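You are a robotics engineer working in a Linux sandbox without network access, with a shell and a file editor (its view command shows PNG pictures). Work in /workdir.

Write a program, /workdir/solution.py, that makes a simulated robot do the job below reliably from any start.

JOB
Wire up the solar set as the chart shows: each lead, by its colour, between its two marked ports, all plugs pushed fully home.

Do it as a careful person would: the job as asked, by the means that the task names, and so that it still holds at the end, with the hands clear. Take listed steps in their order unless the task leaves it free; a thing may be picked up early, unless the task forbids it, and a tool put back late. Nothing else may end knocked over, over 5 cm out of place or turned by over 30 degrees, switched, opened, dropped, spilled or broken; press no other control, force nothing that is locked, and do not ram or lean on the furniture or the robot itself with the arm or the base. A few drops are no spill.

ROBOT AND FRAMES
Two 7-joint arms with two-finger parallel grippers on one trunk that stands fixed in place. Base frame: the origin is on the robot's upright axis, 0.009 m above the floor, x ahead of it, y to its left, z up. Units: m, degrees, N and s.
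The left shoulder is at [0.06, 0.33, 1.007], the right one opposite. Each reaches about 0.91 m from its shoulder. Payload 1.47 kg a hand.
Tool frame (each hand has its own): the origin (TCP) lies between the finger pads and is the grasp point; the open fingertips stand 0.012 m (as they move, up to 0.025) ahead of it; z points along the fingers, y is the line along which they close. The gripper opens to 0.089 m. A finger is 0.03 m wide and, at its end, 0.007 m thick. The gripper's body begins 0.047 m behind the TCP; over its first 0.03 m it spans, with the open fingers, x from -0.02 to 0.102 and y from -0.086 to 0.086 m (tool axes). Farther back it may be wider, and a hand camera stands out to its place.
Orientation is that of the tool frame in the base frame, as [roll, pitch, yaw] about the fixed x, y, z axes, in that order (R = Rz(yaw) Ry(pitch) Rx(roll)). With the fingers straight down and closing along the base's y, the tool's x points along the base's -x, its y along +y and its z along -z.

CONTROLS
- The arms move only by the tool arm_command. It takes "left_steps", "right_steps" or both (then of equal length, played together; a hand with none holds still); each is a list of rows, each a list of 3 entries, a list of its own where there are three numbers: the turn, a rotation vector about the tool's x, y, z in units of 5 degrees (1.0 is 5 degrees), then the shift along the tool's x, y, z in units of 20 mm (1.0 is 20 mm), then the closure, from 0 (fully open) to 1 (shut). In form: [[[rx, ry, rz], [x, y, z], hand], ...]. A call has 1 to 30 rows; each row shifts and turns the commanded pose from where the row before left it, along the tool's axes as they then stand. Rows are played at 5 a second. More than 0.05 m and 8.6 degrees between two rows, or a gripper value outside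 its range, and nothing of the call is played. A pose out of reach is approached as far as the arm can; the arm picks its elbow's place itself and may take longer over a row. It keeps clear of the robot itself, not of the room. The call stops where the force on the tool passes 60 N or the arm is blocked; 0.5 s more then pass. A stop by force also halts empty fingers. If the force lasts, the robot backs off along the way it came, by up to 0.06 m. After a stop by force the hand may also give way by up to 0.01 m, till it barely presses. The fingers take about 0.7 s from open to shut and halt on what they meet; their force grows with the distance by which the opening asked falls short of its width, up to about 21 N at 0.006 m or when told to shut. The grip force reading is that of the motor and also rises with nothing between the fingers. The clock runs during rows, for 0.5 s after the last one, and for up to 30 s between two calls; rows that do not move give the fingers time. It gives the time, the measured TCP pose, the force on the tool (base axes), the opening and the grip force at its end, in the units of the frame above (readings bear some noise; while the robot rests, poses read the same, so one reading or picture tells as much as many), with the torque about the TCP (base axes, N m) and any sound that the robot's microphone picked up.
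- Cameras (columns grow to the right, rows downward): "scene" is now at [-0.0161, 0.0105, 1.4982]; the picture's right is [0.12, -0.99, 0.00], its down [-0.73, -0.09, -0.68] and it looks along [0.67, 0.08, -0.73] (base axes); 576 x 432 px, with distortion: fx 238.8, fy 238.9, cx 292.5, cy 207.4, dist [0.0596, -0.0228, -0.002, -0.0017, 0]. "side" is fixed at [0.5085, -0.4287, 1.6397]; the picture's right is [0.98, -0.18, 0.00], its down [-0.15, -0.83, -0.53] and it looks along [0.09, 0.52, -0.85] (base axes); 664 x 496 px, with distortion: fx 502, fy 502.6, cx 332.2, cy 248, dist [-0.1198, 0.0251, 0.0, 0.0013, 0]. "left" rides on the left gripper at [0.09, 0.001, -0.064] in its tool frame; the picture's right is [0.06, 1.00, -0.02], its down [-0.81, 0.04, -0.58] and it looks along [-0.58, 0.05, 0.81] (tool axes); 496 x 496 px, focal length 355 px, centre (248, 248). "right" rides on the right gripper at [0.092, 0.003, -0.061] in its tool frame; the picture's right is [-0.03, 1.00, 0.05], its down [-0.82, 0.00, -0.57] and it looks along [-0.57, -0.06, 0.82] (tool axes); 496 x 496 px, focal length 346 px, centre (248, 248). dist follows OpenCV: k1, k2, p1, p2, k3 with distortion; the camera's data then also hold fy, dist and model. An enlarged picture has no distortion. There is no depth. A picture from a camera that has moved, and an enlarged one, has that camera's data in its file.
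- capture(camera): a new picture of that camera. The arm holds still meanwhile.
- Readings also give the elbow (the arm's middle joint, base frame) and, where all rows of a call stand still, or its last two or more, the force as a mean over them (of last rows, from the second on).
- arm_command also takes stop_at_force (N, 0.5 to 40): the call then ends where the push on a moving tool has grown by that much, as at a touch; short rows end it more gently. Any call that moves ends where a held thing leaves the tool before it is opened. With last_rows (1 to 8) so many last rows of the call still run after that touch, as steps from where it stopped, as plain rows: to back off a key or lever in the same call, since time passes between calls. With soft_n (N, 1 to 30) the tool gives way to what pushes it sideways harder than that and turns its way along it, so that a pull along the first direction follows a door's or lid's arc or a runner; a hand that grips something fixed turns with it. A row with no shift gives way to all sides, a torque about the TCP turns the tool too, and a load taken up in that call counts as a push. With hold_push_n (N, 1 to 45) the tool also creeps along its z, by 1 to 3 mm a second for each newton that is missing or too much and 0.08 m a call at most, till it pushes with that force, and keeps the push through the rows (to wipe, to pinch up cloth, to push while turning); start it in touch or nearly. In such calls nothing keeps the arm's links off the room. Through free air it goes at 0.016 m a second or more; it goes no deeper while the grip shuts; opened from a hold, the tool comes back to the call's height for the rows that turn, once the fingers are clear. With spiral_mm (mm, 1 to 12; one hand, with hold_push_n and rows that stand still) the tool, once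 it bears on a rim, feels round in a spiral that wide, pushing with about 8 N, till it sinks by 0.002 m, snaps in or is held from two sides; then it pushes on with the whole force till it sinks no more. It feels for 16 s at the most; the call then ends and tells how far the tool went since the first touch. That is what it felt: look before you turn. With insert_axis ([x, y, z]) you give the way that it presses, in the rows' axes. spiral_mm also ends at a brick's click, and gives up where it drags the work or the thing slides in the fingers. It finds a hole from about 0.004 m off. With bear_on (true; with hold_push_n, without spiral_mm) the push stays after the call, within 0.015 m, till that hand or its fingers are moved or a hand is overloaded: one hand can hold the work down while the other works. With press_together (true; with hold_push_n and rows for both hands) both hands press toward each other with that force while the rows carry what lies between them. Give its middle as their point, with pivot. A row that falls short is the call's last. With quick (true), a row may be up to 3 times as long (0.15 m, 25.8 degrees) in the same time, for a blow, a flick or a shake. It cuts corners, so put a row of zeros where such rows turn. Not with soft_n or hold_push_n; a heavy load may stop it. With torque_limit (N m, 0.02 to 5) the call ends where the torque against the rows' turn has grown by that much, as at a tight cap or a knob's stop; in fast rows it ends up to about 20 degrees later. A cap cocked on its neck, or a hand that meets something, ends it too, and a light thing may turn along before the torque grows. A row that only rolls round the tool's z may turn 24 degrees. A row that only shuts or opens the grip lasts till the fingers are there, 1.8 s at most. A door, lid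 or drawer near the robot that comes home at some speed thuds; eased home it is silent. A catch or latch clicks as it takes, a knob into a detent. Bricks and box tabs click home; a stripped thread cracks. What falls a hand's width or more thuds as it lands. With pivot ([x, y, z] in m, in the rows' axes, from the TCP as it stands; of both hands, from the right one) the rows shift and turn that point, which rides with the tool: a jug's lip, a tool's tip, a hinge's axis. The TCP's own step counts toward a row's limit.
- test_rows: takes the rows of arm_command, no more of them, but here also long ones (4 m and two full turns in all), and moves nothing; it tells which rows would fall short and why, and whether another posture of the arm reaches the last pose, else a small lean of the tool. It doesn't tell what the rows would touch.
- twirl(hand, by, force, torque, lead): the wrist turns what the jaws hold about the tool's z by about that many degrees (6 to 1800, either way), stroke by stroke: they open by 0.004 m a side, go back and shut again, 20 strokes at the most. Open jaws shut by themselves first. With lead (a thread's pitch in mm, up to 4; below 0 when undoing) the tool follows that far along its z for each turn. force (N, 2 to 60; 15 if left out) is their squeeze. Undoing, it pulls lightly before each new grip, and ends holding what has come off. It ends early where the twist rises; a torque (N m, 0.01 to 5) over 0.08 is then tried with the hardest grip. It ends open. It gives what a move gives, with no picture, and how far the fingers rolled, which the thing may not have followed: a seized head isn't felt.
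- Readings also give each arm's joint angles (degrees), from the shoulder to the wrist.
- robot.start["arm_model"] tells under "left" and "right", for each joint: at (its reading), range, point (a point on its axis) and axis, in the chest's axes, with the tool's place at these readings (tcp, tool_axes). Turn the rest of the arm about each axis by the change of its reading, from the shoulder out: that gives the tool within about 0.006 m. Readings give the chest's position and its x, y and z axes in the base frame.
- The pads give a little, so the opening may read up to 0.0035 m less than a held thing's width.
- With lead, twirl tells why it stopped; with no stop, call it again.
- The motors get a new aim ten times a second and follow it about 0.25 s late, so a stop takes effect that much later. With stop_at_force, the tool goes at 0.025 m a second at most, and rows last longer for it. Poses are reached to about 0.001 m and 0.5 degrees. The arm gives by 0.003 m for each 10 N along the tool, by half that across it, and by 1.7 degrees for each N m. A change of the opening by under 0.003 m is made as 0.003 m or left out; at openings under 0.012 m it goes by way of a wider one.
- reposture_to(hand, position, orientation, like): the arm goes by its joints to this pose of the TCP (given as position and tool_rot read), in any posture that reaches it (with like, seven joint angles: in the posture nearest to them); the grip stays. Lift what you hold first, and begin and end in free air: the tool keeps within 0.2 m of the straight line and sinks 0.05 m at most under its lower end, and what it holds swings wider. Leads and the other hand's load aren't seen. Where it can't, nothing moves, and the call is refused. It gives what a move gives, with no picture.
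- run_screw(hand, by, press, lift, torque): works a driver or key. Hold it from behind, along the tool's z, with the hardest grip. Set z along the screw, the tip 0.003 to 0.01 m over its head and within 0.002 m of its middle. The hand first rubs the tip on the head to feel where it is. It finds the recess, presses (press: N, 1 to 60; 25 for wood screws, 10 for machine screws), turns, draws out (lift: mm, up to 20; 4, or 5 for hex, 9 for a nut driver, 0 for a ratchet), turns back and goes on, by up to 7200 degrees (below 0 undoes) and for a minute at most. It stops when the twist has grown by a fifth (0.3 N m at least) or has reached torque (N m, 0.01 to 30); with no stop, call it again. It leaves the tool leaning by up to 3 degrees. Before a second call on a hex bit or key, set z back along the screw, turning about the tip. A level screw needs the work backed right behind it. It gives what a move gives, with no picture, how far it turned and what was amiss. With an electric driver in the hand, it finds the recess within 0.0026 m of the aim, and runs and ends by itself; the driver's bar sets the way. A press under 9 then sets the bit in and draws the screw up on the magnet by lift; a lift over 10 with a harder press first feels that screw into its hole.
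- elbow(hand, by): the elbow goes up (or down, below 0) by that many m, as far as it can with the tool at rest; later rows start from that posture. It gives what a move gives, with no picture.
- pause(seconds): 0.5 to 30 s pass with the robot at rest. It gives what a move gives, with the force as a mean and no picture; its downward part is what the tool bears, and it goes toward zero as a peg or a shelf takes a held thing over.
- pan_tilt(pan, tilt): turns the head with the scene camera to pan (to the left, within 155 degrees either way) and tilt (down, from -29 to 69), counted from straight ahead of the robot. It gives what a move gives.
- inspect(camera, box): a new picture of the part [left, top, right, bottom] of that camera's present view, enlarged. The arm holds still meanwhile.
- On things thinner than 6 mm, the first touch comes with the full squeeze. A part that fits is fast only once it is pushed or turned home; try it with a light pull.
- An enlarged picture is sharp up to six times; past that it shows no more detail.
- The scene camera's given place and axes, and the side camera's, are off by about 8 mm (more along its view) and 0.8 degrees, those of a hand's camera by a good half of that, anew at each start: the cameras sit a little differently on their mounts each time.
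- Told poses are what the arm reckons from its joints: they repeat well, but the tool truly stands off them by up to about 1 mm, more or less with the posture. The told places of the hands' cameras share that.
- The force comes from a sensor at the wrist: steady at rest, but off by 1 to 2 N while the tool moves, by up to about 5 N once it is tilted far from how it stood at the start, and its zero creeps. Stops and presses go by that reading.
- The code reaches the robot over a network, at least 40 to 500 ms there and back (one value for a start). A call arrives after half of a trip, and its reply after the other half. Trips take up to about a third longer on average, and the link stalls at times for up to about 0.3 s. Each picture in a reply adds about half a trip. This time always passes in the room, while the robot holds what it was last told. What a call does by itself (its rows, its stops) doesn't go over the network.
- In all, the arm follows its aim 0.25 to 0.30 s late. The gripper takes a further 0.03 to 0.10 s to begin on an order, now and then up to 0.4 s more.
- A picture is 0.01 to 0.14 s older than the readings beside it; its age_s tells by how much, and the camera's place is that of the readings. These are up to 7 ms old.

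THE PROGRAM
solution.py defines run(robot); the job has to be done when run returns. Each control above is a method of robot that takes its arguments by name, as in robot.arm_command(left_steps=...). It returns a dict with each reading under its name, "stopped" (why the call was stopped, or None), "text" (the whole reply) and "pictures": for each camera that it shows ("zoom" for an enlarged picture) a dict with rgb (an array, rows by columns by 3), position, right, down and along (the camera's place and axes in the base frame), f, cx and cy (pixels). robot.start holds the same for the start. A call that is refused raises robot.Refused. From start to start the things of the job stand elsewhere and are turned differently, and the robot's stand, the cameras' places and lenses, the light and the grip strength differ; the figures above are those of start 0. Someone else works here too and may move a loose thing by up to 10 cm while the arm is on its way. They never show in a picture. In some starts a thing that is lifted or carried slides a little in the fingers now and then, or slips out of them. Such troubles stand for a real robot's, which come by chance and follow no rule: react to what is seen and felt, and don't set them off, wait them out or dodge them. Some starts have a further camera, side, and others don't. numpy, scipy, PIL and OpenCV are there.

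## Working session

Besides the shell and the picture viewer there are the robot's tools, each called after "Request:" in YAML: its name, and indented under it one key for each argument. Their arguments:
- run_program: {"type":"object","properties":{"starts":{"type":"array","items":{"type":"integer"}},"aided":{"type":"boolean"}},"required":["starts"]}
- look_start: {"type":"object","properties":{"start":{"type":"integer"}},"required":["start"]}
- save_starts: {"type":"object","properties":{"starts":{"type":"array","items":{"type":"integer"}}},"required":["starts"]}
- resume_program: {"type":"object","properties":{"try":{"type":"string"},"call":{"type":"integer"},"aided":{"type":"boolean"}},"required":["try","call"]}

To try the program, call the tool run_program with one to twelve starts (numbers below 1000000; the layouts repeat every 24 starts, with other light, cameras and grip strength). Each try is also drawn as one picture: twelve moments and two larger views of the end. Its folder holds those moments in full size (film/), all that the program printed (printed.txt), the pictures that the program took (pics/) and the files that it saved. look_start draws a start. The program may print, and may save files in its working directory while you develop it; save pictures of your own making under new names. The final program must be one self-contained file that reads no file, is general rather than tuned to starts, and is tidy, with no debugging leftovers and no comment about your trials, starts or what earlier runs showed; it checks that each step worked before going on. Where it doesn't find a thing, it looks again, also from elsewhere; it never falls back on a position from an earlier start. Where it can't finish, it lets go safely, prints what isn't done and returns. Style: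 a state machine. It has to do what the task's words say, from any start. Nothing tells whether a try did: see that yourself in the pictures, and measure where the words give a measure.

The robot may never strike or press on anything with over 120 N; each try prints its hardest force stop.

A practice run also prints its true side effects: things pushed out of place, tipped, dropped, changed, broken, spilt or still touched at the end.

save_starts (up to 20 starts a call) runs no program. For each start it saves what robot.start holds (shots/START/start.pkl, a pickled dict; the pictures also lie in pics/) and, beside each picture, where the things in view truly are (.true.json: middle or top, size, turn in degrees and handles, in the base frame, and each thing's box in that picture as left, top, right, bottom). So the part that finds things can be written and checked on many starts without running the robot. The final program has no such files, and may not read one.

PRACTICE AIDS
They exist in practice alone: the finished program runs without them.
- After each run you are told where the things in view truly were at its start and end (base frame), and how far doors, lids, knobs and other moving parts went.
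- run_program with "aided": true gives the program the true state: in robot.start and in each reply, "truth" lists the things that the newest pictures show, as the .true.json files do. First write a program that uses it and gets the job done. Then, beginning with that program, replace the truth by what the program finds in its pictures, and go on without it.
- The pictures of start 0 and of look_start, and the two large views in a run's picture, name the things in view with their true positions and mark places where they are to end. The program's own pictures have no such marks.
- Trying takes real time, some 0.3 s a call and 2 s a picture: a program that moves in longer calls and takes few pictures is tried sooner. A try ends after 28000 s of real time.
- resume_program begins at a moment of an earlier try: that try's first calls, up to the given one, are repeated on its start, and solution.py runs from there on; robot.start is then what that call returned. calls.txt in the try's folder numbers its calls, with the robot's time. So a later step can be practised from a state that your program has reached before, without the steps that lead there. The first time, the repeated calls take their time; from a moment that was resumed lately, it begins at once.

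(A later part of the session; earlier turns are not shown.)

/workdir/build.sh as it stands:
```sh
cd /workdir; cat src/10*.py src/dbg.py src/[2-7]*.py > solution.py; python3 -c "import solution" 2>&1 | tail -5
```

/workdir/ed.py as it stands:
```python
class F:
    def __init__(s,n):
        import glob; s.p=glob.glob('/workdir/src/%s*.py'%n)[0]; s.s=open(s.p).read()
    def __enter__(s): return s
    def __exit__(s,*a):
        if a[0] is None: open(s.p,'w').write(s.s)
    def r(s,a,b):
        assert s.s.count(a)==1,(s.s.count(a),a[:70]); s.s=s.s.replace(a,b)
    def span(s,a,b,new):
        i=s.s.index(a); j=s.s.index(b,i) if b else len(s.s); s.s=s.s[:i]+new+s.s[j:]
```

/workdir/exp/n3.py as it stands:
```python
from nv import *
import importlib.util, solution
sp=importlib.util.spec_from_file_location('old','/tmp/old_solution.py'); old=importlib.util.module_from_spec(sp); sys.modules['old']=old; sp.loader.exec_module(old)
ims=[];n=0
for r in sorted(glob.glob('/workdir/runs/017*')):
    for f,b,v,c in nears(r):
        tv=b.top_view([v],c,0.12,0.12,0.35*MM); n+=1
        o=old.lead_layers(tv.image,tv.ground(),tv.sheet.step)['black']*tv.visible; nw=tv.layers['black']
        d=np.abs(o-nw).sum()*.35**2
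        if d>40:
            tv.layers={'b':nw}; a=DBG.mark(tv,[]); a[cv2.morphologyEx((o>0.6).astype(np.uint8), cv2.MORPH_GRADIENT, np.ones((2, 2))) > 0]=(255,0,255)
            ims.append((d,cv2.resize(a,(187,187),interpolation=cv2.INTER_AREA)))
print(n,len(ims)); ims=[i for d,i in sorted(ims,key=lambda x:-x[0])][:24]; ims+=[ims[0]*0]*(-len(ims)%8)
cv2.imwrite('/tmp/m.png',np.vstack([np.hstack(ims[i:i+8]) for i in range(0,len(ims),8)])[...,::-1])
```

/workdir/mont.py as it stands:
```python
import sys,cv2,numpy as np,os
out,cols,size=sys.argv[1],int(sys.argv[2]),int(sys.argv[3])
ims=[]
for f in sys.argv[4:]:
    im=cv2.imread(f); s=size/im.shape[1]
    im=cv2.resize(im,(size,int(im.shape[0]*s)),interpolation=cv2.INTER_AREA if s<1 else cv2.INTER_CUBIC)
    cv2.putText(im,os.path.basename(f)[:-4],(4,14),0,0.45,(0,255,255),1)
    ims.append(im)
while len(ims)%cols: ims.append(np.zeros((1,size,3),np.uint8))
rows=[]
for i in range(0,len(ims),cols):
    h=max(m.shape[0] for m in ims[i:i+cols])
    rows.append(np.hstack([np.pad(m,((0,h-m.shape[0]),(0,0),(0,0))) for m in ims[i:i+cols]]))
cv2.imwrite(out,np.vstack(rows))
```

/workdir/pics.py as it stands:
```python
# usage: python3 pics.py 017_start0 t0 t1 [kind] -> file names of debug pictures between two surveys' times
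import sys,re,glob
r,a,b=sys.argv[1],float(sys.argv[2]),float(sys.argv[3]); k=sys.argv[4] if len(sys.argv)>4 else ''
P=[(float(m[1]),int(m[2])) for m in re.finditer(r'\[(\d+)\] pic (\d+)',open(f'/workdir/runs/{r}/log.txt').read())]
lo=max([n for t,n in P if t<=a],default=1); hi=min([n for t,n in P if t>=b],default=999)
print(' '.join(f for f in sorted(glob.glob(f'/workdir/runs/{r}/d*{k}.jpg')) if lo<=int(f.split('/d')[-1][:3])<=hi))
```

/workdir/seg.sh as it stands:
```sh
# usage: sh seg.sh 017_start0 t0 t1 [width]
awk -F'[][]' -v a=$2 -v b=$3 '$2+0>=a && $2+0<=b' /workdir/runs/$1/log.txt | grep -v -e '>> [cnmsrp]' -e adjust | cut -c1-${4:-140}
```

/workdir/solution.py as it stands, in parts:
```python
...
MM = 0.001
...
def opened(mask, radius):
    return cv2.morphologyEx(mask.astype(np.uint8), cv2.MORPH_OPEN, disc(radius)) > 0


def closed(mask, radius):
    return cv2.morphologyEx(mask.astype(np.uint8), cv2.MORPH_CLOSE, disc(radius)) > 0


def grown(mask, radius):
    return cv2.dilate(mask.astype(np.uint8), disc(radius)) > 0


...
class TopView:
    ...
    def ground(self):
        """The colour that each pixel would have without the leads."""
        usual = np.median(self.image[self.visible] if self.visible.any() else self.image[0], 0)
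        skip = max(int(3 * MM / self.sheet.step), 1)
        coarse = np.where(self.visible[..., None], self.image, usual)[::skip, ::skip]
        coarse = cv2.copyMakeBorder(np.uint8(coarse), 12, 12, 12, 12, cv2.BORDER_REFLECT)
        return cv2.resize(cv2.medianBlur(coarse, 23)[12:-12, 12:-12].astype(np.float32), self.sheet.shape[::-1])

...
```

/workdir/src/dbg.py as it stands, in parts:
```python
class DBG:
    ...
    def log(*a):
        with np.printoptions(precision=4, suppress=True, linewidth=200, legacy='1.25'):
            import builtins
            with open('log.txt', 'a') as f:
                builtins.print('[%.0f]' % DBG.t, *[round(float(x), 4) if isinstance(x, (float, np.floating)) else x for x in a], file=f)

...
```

View /tmp/m.png

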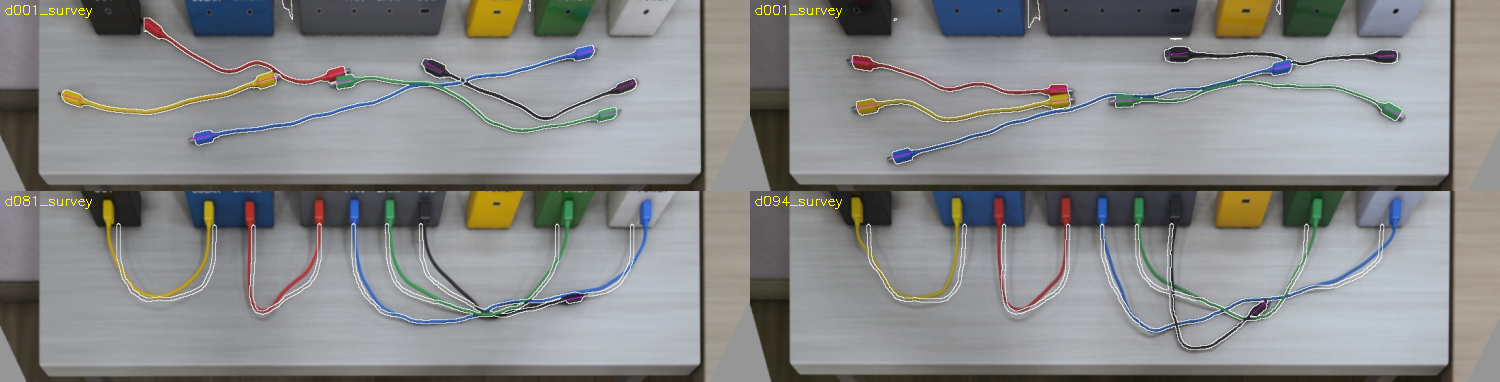

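```bash
cd /workdir && cat > story.py <<'E'
# usage: story.py 019_start25 first last x0 x1 [cols] : surveys with the errand that followed
import sys,re,cv2,numpy as np
r=sys.argv[1]; a,b,x0,x1=map(int,sys.argv[2:6]); cols=int(sys.argv[6]) if len(sys.argv)>6 else 4
S=[]
for l in open(f'runs/{r}/log.txt'):
    m=re.match(r'\[(\d+)\] pic (\d+)',l)
    if m: S.append([int(m[2]),'#%d %s'%(len(S),m[1]),''])
    m=re.search(r">> (take|drag)_\w+ \('(.*?)'",l)
    if m: S[-1][1]+=' %s %s'%(m[1],' '.join(m[2].split()[1:]))
    m=re.search(r'SETBACK (.*)',l)
    if m and S: S[-1][2]=m[1][4:44]
ims=[]; w=1500//cols
for n,t,s in S[a:b]:
    im=cv2.imread(f'runs/{r}/d{n:03d}_survey.jpg')[:,x0:x1]; im=cv2.resize(im,(w,im.shape[0]*w//im.shape[1]),interpolation=cv2.INTER_AREA)
    cv2.putText(im,t,(2,im.shape[0]-16),0,0.4,(0,0,0),1,16); cv2.putText(im,s,(2,im.shape[0]-3),0,0.4,(0,255,255),1,16); ims.append(im)
print(len(S)); ims+=[ims[0]*0]*(-len(ims)%cols)
cv2.imwrite('/tmp/m.png',np.vstack([np.hstack(ims[i:i+cols]) for i in range(0,len(ims),cols)]))
E
python3 story.py 019_start25 0 16 400 1050
```

```text
31
```

View /tmp/m.png

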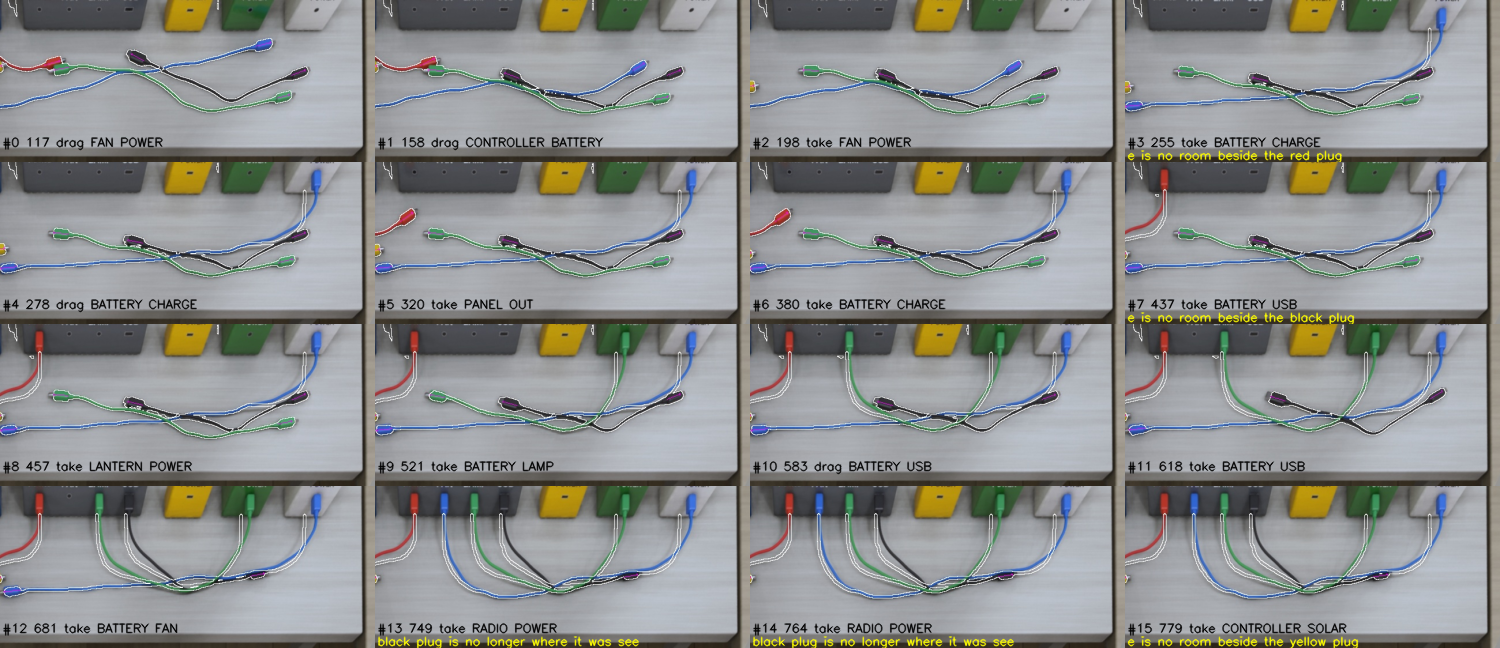

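```bash
cd /workdir && python3 mont.py /tmp/m.png 7 214 $(python3 pics.py 019_start25 750 760 near | cut -d' ' -f1) $(python3 pics.py 019_start25 950 955 near| cut -d' ' -f1) $(python3 pics.py 019_start36 1120 1520 near | cut -d' ' -f1,5-15); sh seg.sh 019_start36 1160 1720 130 | grep -v -e choose -e TRUE -e 'pic ' -e '>>' | cut -c1-125
```

```text
[1167] drag 28 [-0.1356  0.16    0.006 ] [-0.1656  0.1358  0.006 ] turn 35 skew 0 tilt 20 crowd 0
[1177] touch 0.1424 0.7397 [-0.1  0.6  0.9] True
[1179] drag width 0.0029 [0.  0.6 0.8]
[1207] crowd 68.0
[1207] SETBACK there is no room beside the black plug
[1222] SETBACK the black lead cannot be taken where it was seen
[1238] drag 28 [-0.1625  0.1437  0.006 ] [-0.1325  0.1421  0.006 ] turn 35 skew 0 tilt 20 crowd 58
[1247] touch 4.1616 0.7437 [-0.5  0.9  1.8] True
[1247] SETBACK the fingers did not come down on the table
[1269] drag 16 [-0.2249  0.1163  0.006 ] [-0.1049  0.0723  0.006 ] turn 35 skew -0 tilt 20 crowd 238
[1279] touch 3.0519 0.7426 [0.1 0.5 1.5] True
[1279] SETBACK the fingers did not come down on the table
[1301] drag 34 [-0.1343  0.1322  0.0072] [-0.1643  0.0791  0.0072] turn 0 skew 0 tilt 20 crowd 204
[1309] touch 7.1424 0.7467 [-0.6  0.6  2.4] True
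[1309] SETBACK the fingers did not come down on the table
[1332] drag 24 [-0.1901  0.1296  0.006 ] [-0.1601  0.1125  0.006 ] turn 35 skew -20 tilt 40 crowd 46
[1345] touch -0.0167 0.7395 [-0.3  0.5  1.3] True
[1348] drag width 0.0033 [0.  0.2 0.8]
[1351] STOP {'stop_at_force': 7} [ 0.5276 -0.3372  0.7844] [ 1.6 -1.6  1.1] stopped in row 3 (right hand): the force on the t
[1351] SETBACK the black lead did not come along
[1377] drag 30 [-0.1483  0.1532  0.006 ] [-0.0883  0.1591  0.006 ] turn 35 skew 0 tilt 20 crowd 0
[1386] touch 0.2425 0.7398 [-0.1  0.7  1. ] True
[1389] drag width 0.0029 [0.2 0.4 0.6]
[1418] not sighted SOLAR PANEL OUT (0, 45, 0, 0.2, 24, -27)
[1421] not sighted SOLAR PANEL OUT (0, 45, 0, 0.2, -24, -27)
[1421] gap SOLAR PANEL OUT True 139.0 -0.5889 False
[1428] not sighted CHARGE CONTROLLER SOLAR (0, 45, 0, 0.2, 24, -27)
[1432] not sighted CHARGE CONTROLLER SOLAR (0, 45, 0, 0.2, -24, -27)
[1432] gap CHARGE CONTROLLER SOLAR True 140.0 -0.5881 False
[1439] not sighted CHARGE CONTROLLER BATTERY (0, 45, 0, 0.2, 24, -27)
[1442] not sighted CHARGE CONTROLLER BATTERY (0, 45, 0, 0.2, -24, -27)
[1442] gap CHARGE CONTROLLER BATTERY True 139.0 -0.3097 False
[1450] not sighted HOUSE BATTERY CHARGE (0, 45, 0, 0.2, 24, -27)
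[1454] not sighted HOUSE BATTERY CHARGE (0, 45, 0, 0.2, -24, -27)
[1454] gap HOUSE BATTERY CHARGE True 138.0 -0.2897 False
[1472] not sighted HOUSE BATTERY FAN (0, 45, 0, 0.2, 24, -27)
[1476] not sighted HOUSE BATTERY FAN (0, 45, 0, 0.2, -24, -27)
[1476] gap HOUSE BATTERY FAN True 142.0 1.3875 False
[1485] boot 0.0059 [-0.2  0.   0.6]
[1497] push [-46.6  -4.8  11.4] []
[1500] pressed [ 2.6142  0.3864 -1.2857] []
[1513] not sighted HOUSE BATTERY FAN (0, 45, 0, 0.2, 24, -27)
[1517] not sighted HOUSE BATTERY FAN (0, 45, 0, 0.2, -24, -27)
[1517] gap HOUSE BATTERY FAN True 142.0 1.2028 False
[1529] boot 0.0055 [-0.3  0.3  0.5]
[1542] push [-47.4  -4.7  12.8] []
[1544] pressed [ 2.4169  0.216  -1.3857] []
[1557] not sighted HOUSE BATTERY FAN (0, 45, 0, 0.2, 24, -27)
[1561] not sighted HOUSE BATTERY FAN (0, 45, 0, 0.2, -24, -27)
[1561] gap HOUSE BATTERY FAN True 142.0 1.2069 False
[1570] boot 0.0132 [-0.3 -0.3  0.7]
[1570] SETBACK the blue plug does not go home in HOUSE BATTERY FAN
[1572] MSG right ['heard: pop'] [ 0.6348 -0.1314  0.8024] [-0.1  0.5  0.5] 0.0128
[1578] STOP {'stop_at_force': 5} [ 0.6357 -0.1311  0.7714] [0.  0.7 1. ] stopped in row 2 (right hand): the force on the tool
[1591] not sighted HOUSE BATTERY LAMP (0, 45, 0, 0.2, 24, -27)
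[1595] not sighted HOUSE BATTERY LAMP (0, 45, 0, 0.2, -24, -27)
[1595] gap HOUSE BATTERY LAMP True 140.0 0.1155 False
[1601] not sighted HOUSE BATTERY USB (0, 45, 0, 0.2, 24, -27)
[1604] not sighted HOUSE BATTERY USB (0, 45, 0, 0.2, -24, -27)
[1604] gap HOUSE BATTERY USB True 140.0 0.2963 False
[1611] not sighted CAMP LANTERN POWER (0, 45, 0, 0.2, 24, -27)
[1615] not sighted CAMP LANTERN POWER (0, 45, 0, 0.2, -24, -27)
[1615] gap CAMP LANTERN POWER True 140.0 0.3392 False
[1622] not sighted CABIN FAN POWER (0, 45, 0, 0.2, 24, -27)
[1626] not sighted CABIN FAN POWER (0, 45, 0, 0.2, -24, -27)
[1626] gap CABIN FAN POWER True 140.0 0.0209 False
[1651] touch 0.4123 0.7399 [-0.1  0.5  0.9] True
[1655] hold 0.8955 0.0128
[1655] width 0.0128 0.0127 0.0272 1.0 [-0.2  0.5  0.6] 0.0 0.0 False
[1662] hold 0.133 0.0128
[1675] push [-15.8  -3.5   3.5] ['heard: snap']
[1676] pushed -0.2562 ['heard: snap']
[1685] gap HOUSE BATTERY FAN True 139.0 -0.1276 True
[1703] not sighted SOLAR PANEL OUT (0, 45, 0, 0.2, 24, -27)
[1707] not sighted SOLAR PANEL OUT (0, 45, 0, 0.2, -24, -27)
[1707] gap SOLAR PANEL OUT True 139.0 -0.3818 False
[1714] not sighted CHARGE CONTROLLER SOLAR (0, 45, 0, 0.2, 24, -27)
[1718] not sighted CHARGE CONTROLLER SOLAR (0, 45, 0, 0.2, -24, -27)
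[1718] gap CHARGE CONTROLLER SOLAR True 139.0 -0.415 False
```

View /tmp/m.png

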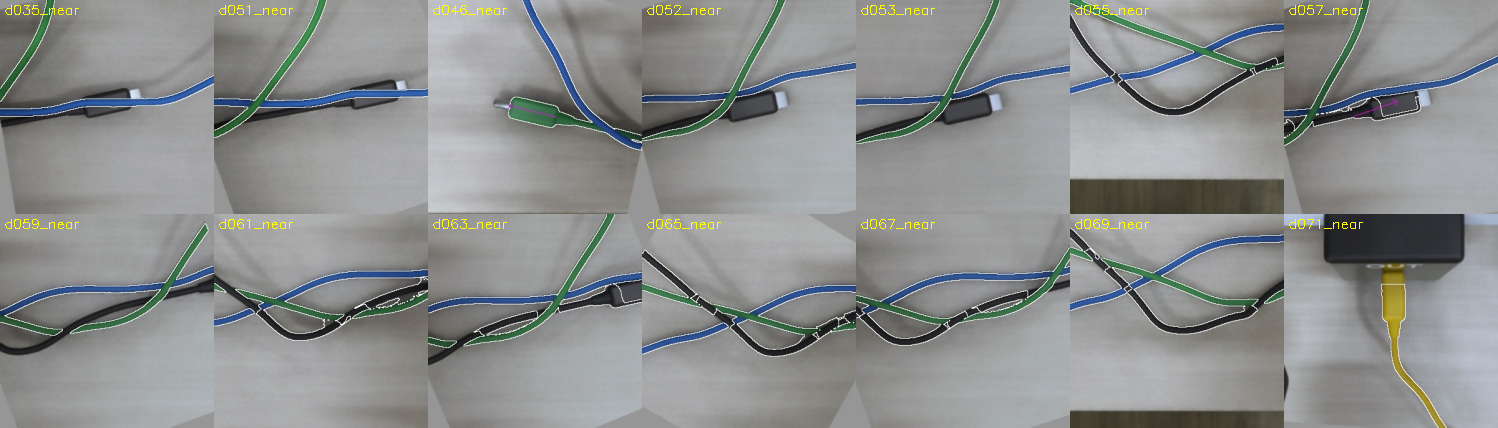

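```bash
cd /workdir && cp solution.py /tmp/old_solution.py && python3 - <<'E'
from ed import F
with F('40') as f:
    f.span("    dark = (brightness < 0.4","    return {colour: layer.astype",'''    dark = (brightness < 0.4 + 0.12 * step / MM) | closed(sharp, 1.5 * MM / step) & (brightness < 0.54)
    core = opened(dark & plain | (brightness < 0.38) & (vivid < 0.3), MM / step)
    rim = ndimage.binary_propagation(core, mask=core | sharp & (brightness < 0.62) & plain)
    glossy = opened(closed(rim, 9 * MM / step) & (grey < 0.82 * ground.mean(-1)) & (vivid < 0.5), 4.5 * MM / step)
    matt = np.clip((0.68 - brightness) / 0.16, 0, 1) * (1 - vivid) * (grown(core, 4 * MM / step) | rim)
    black = np.maximum(matt, glossy)
    parts, count = ndimage.label(grown(black > 0.5, 6 * MM / step))
    layers['black'] = black * (ndimage.sum(black, parts, range(count + 1)) * step ** 2 > 170 * MM ** 2)[parts]
''')
E
sh build.sh; cd exp; sed -i 's#runs/017\*#runs/019_start[23][56]#; s#\[:24\]#[:32:2]#' n3.py; python3 n3.py 2>&1 | tail; python3 tv.py 2>&1 | tail -22 | cut -c1-100 | head -14
```

```text
111 30
false start7 black 0.650647759437561 -0.29190648071530156 0.11667850121962961
0.8167212260000021 0.891340097999997
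110
[[-5.77 -2.5  -4.43  0.74]
 [-3.02 -1.74 -2.88  0.89]
 [-0.24  0.06 -0.16  1.  ]
 [ 1.92  2.2   2.13  1.  ]
 [ 3.09  3.06  9.7   1.  ]]
103
[[-2.45 -2.02 -2.65  0.94 -1.84  0.56]
 [-1.44 -1.2  -0.93  1.   -1.41  0.57]
 [-0.08 -0.05 -0.09  1.   -0.15  0.6 ]
 [ 1.26  1.26  0.52  1.    1.01  0.62]
 [ 2.35  1.47  2.44  1.    1.21  0.63]]
```

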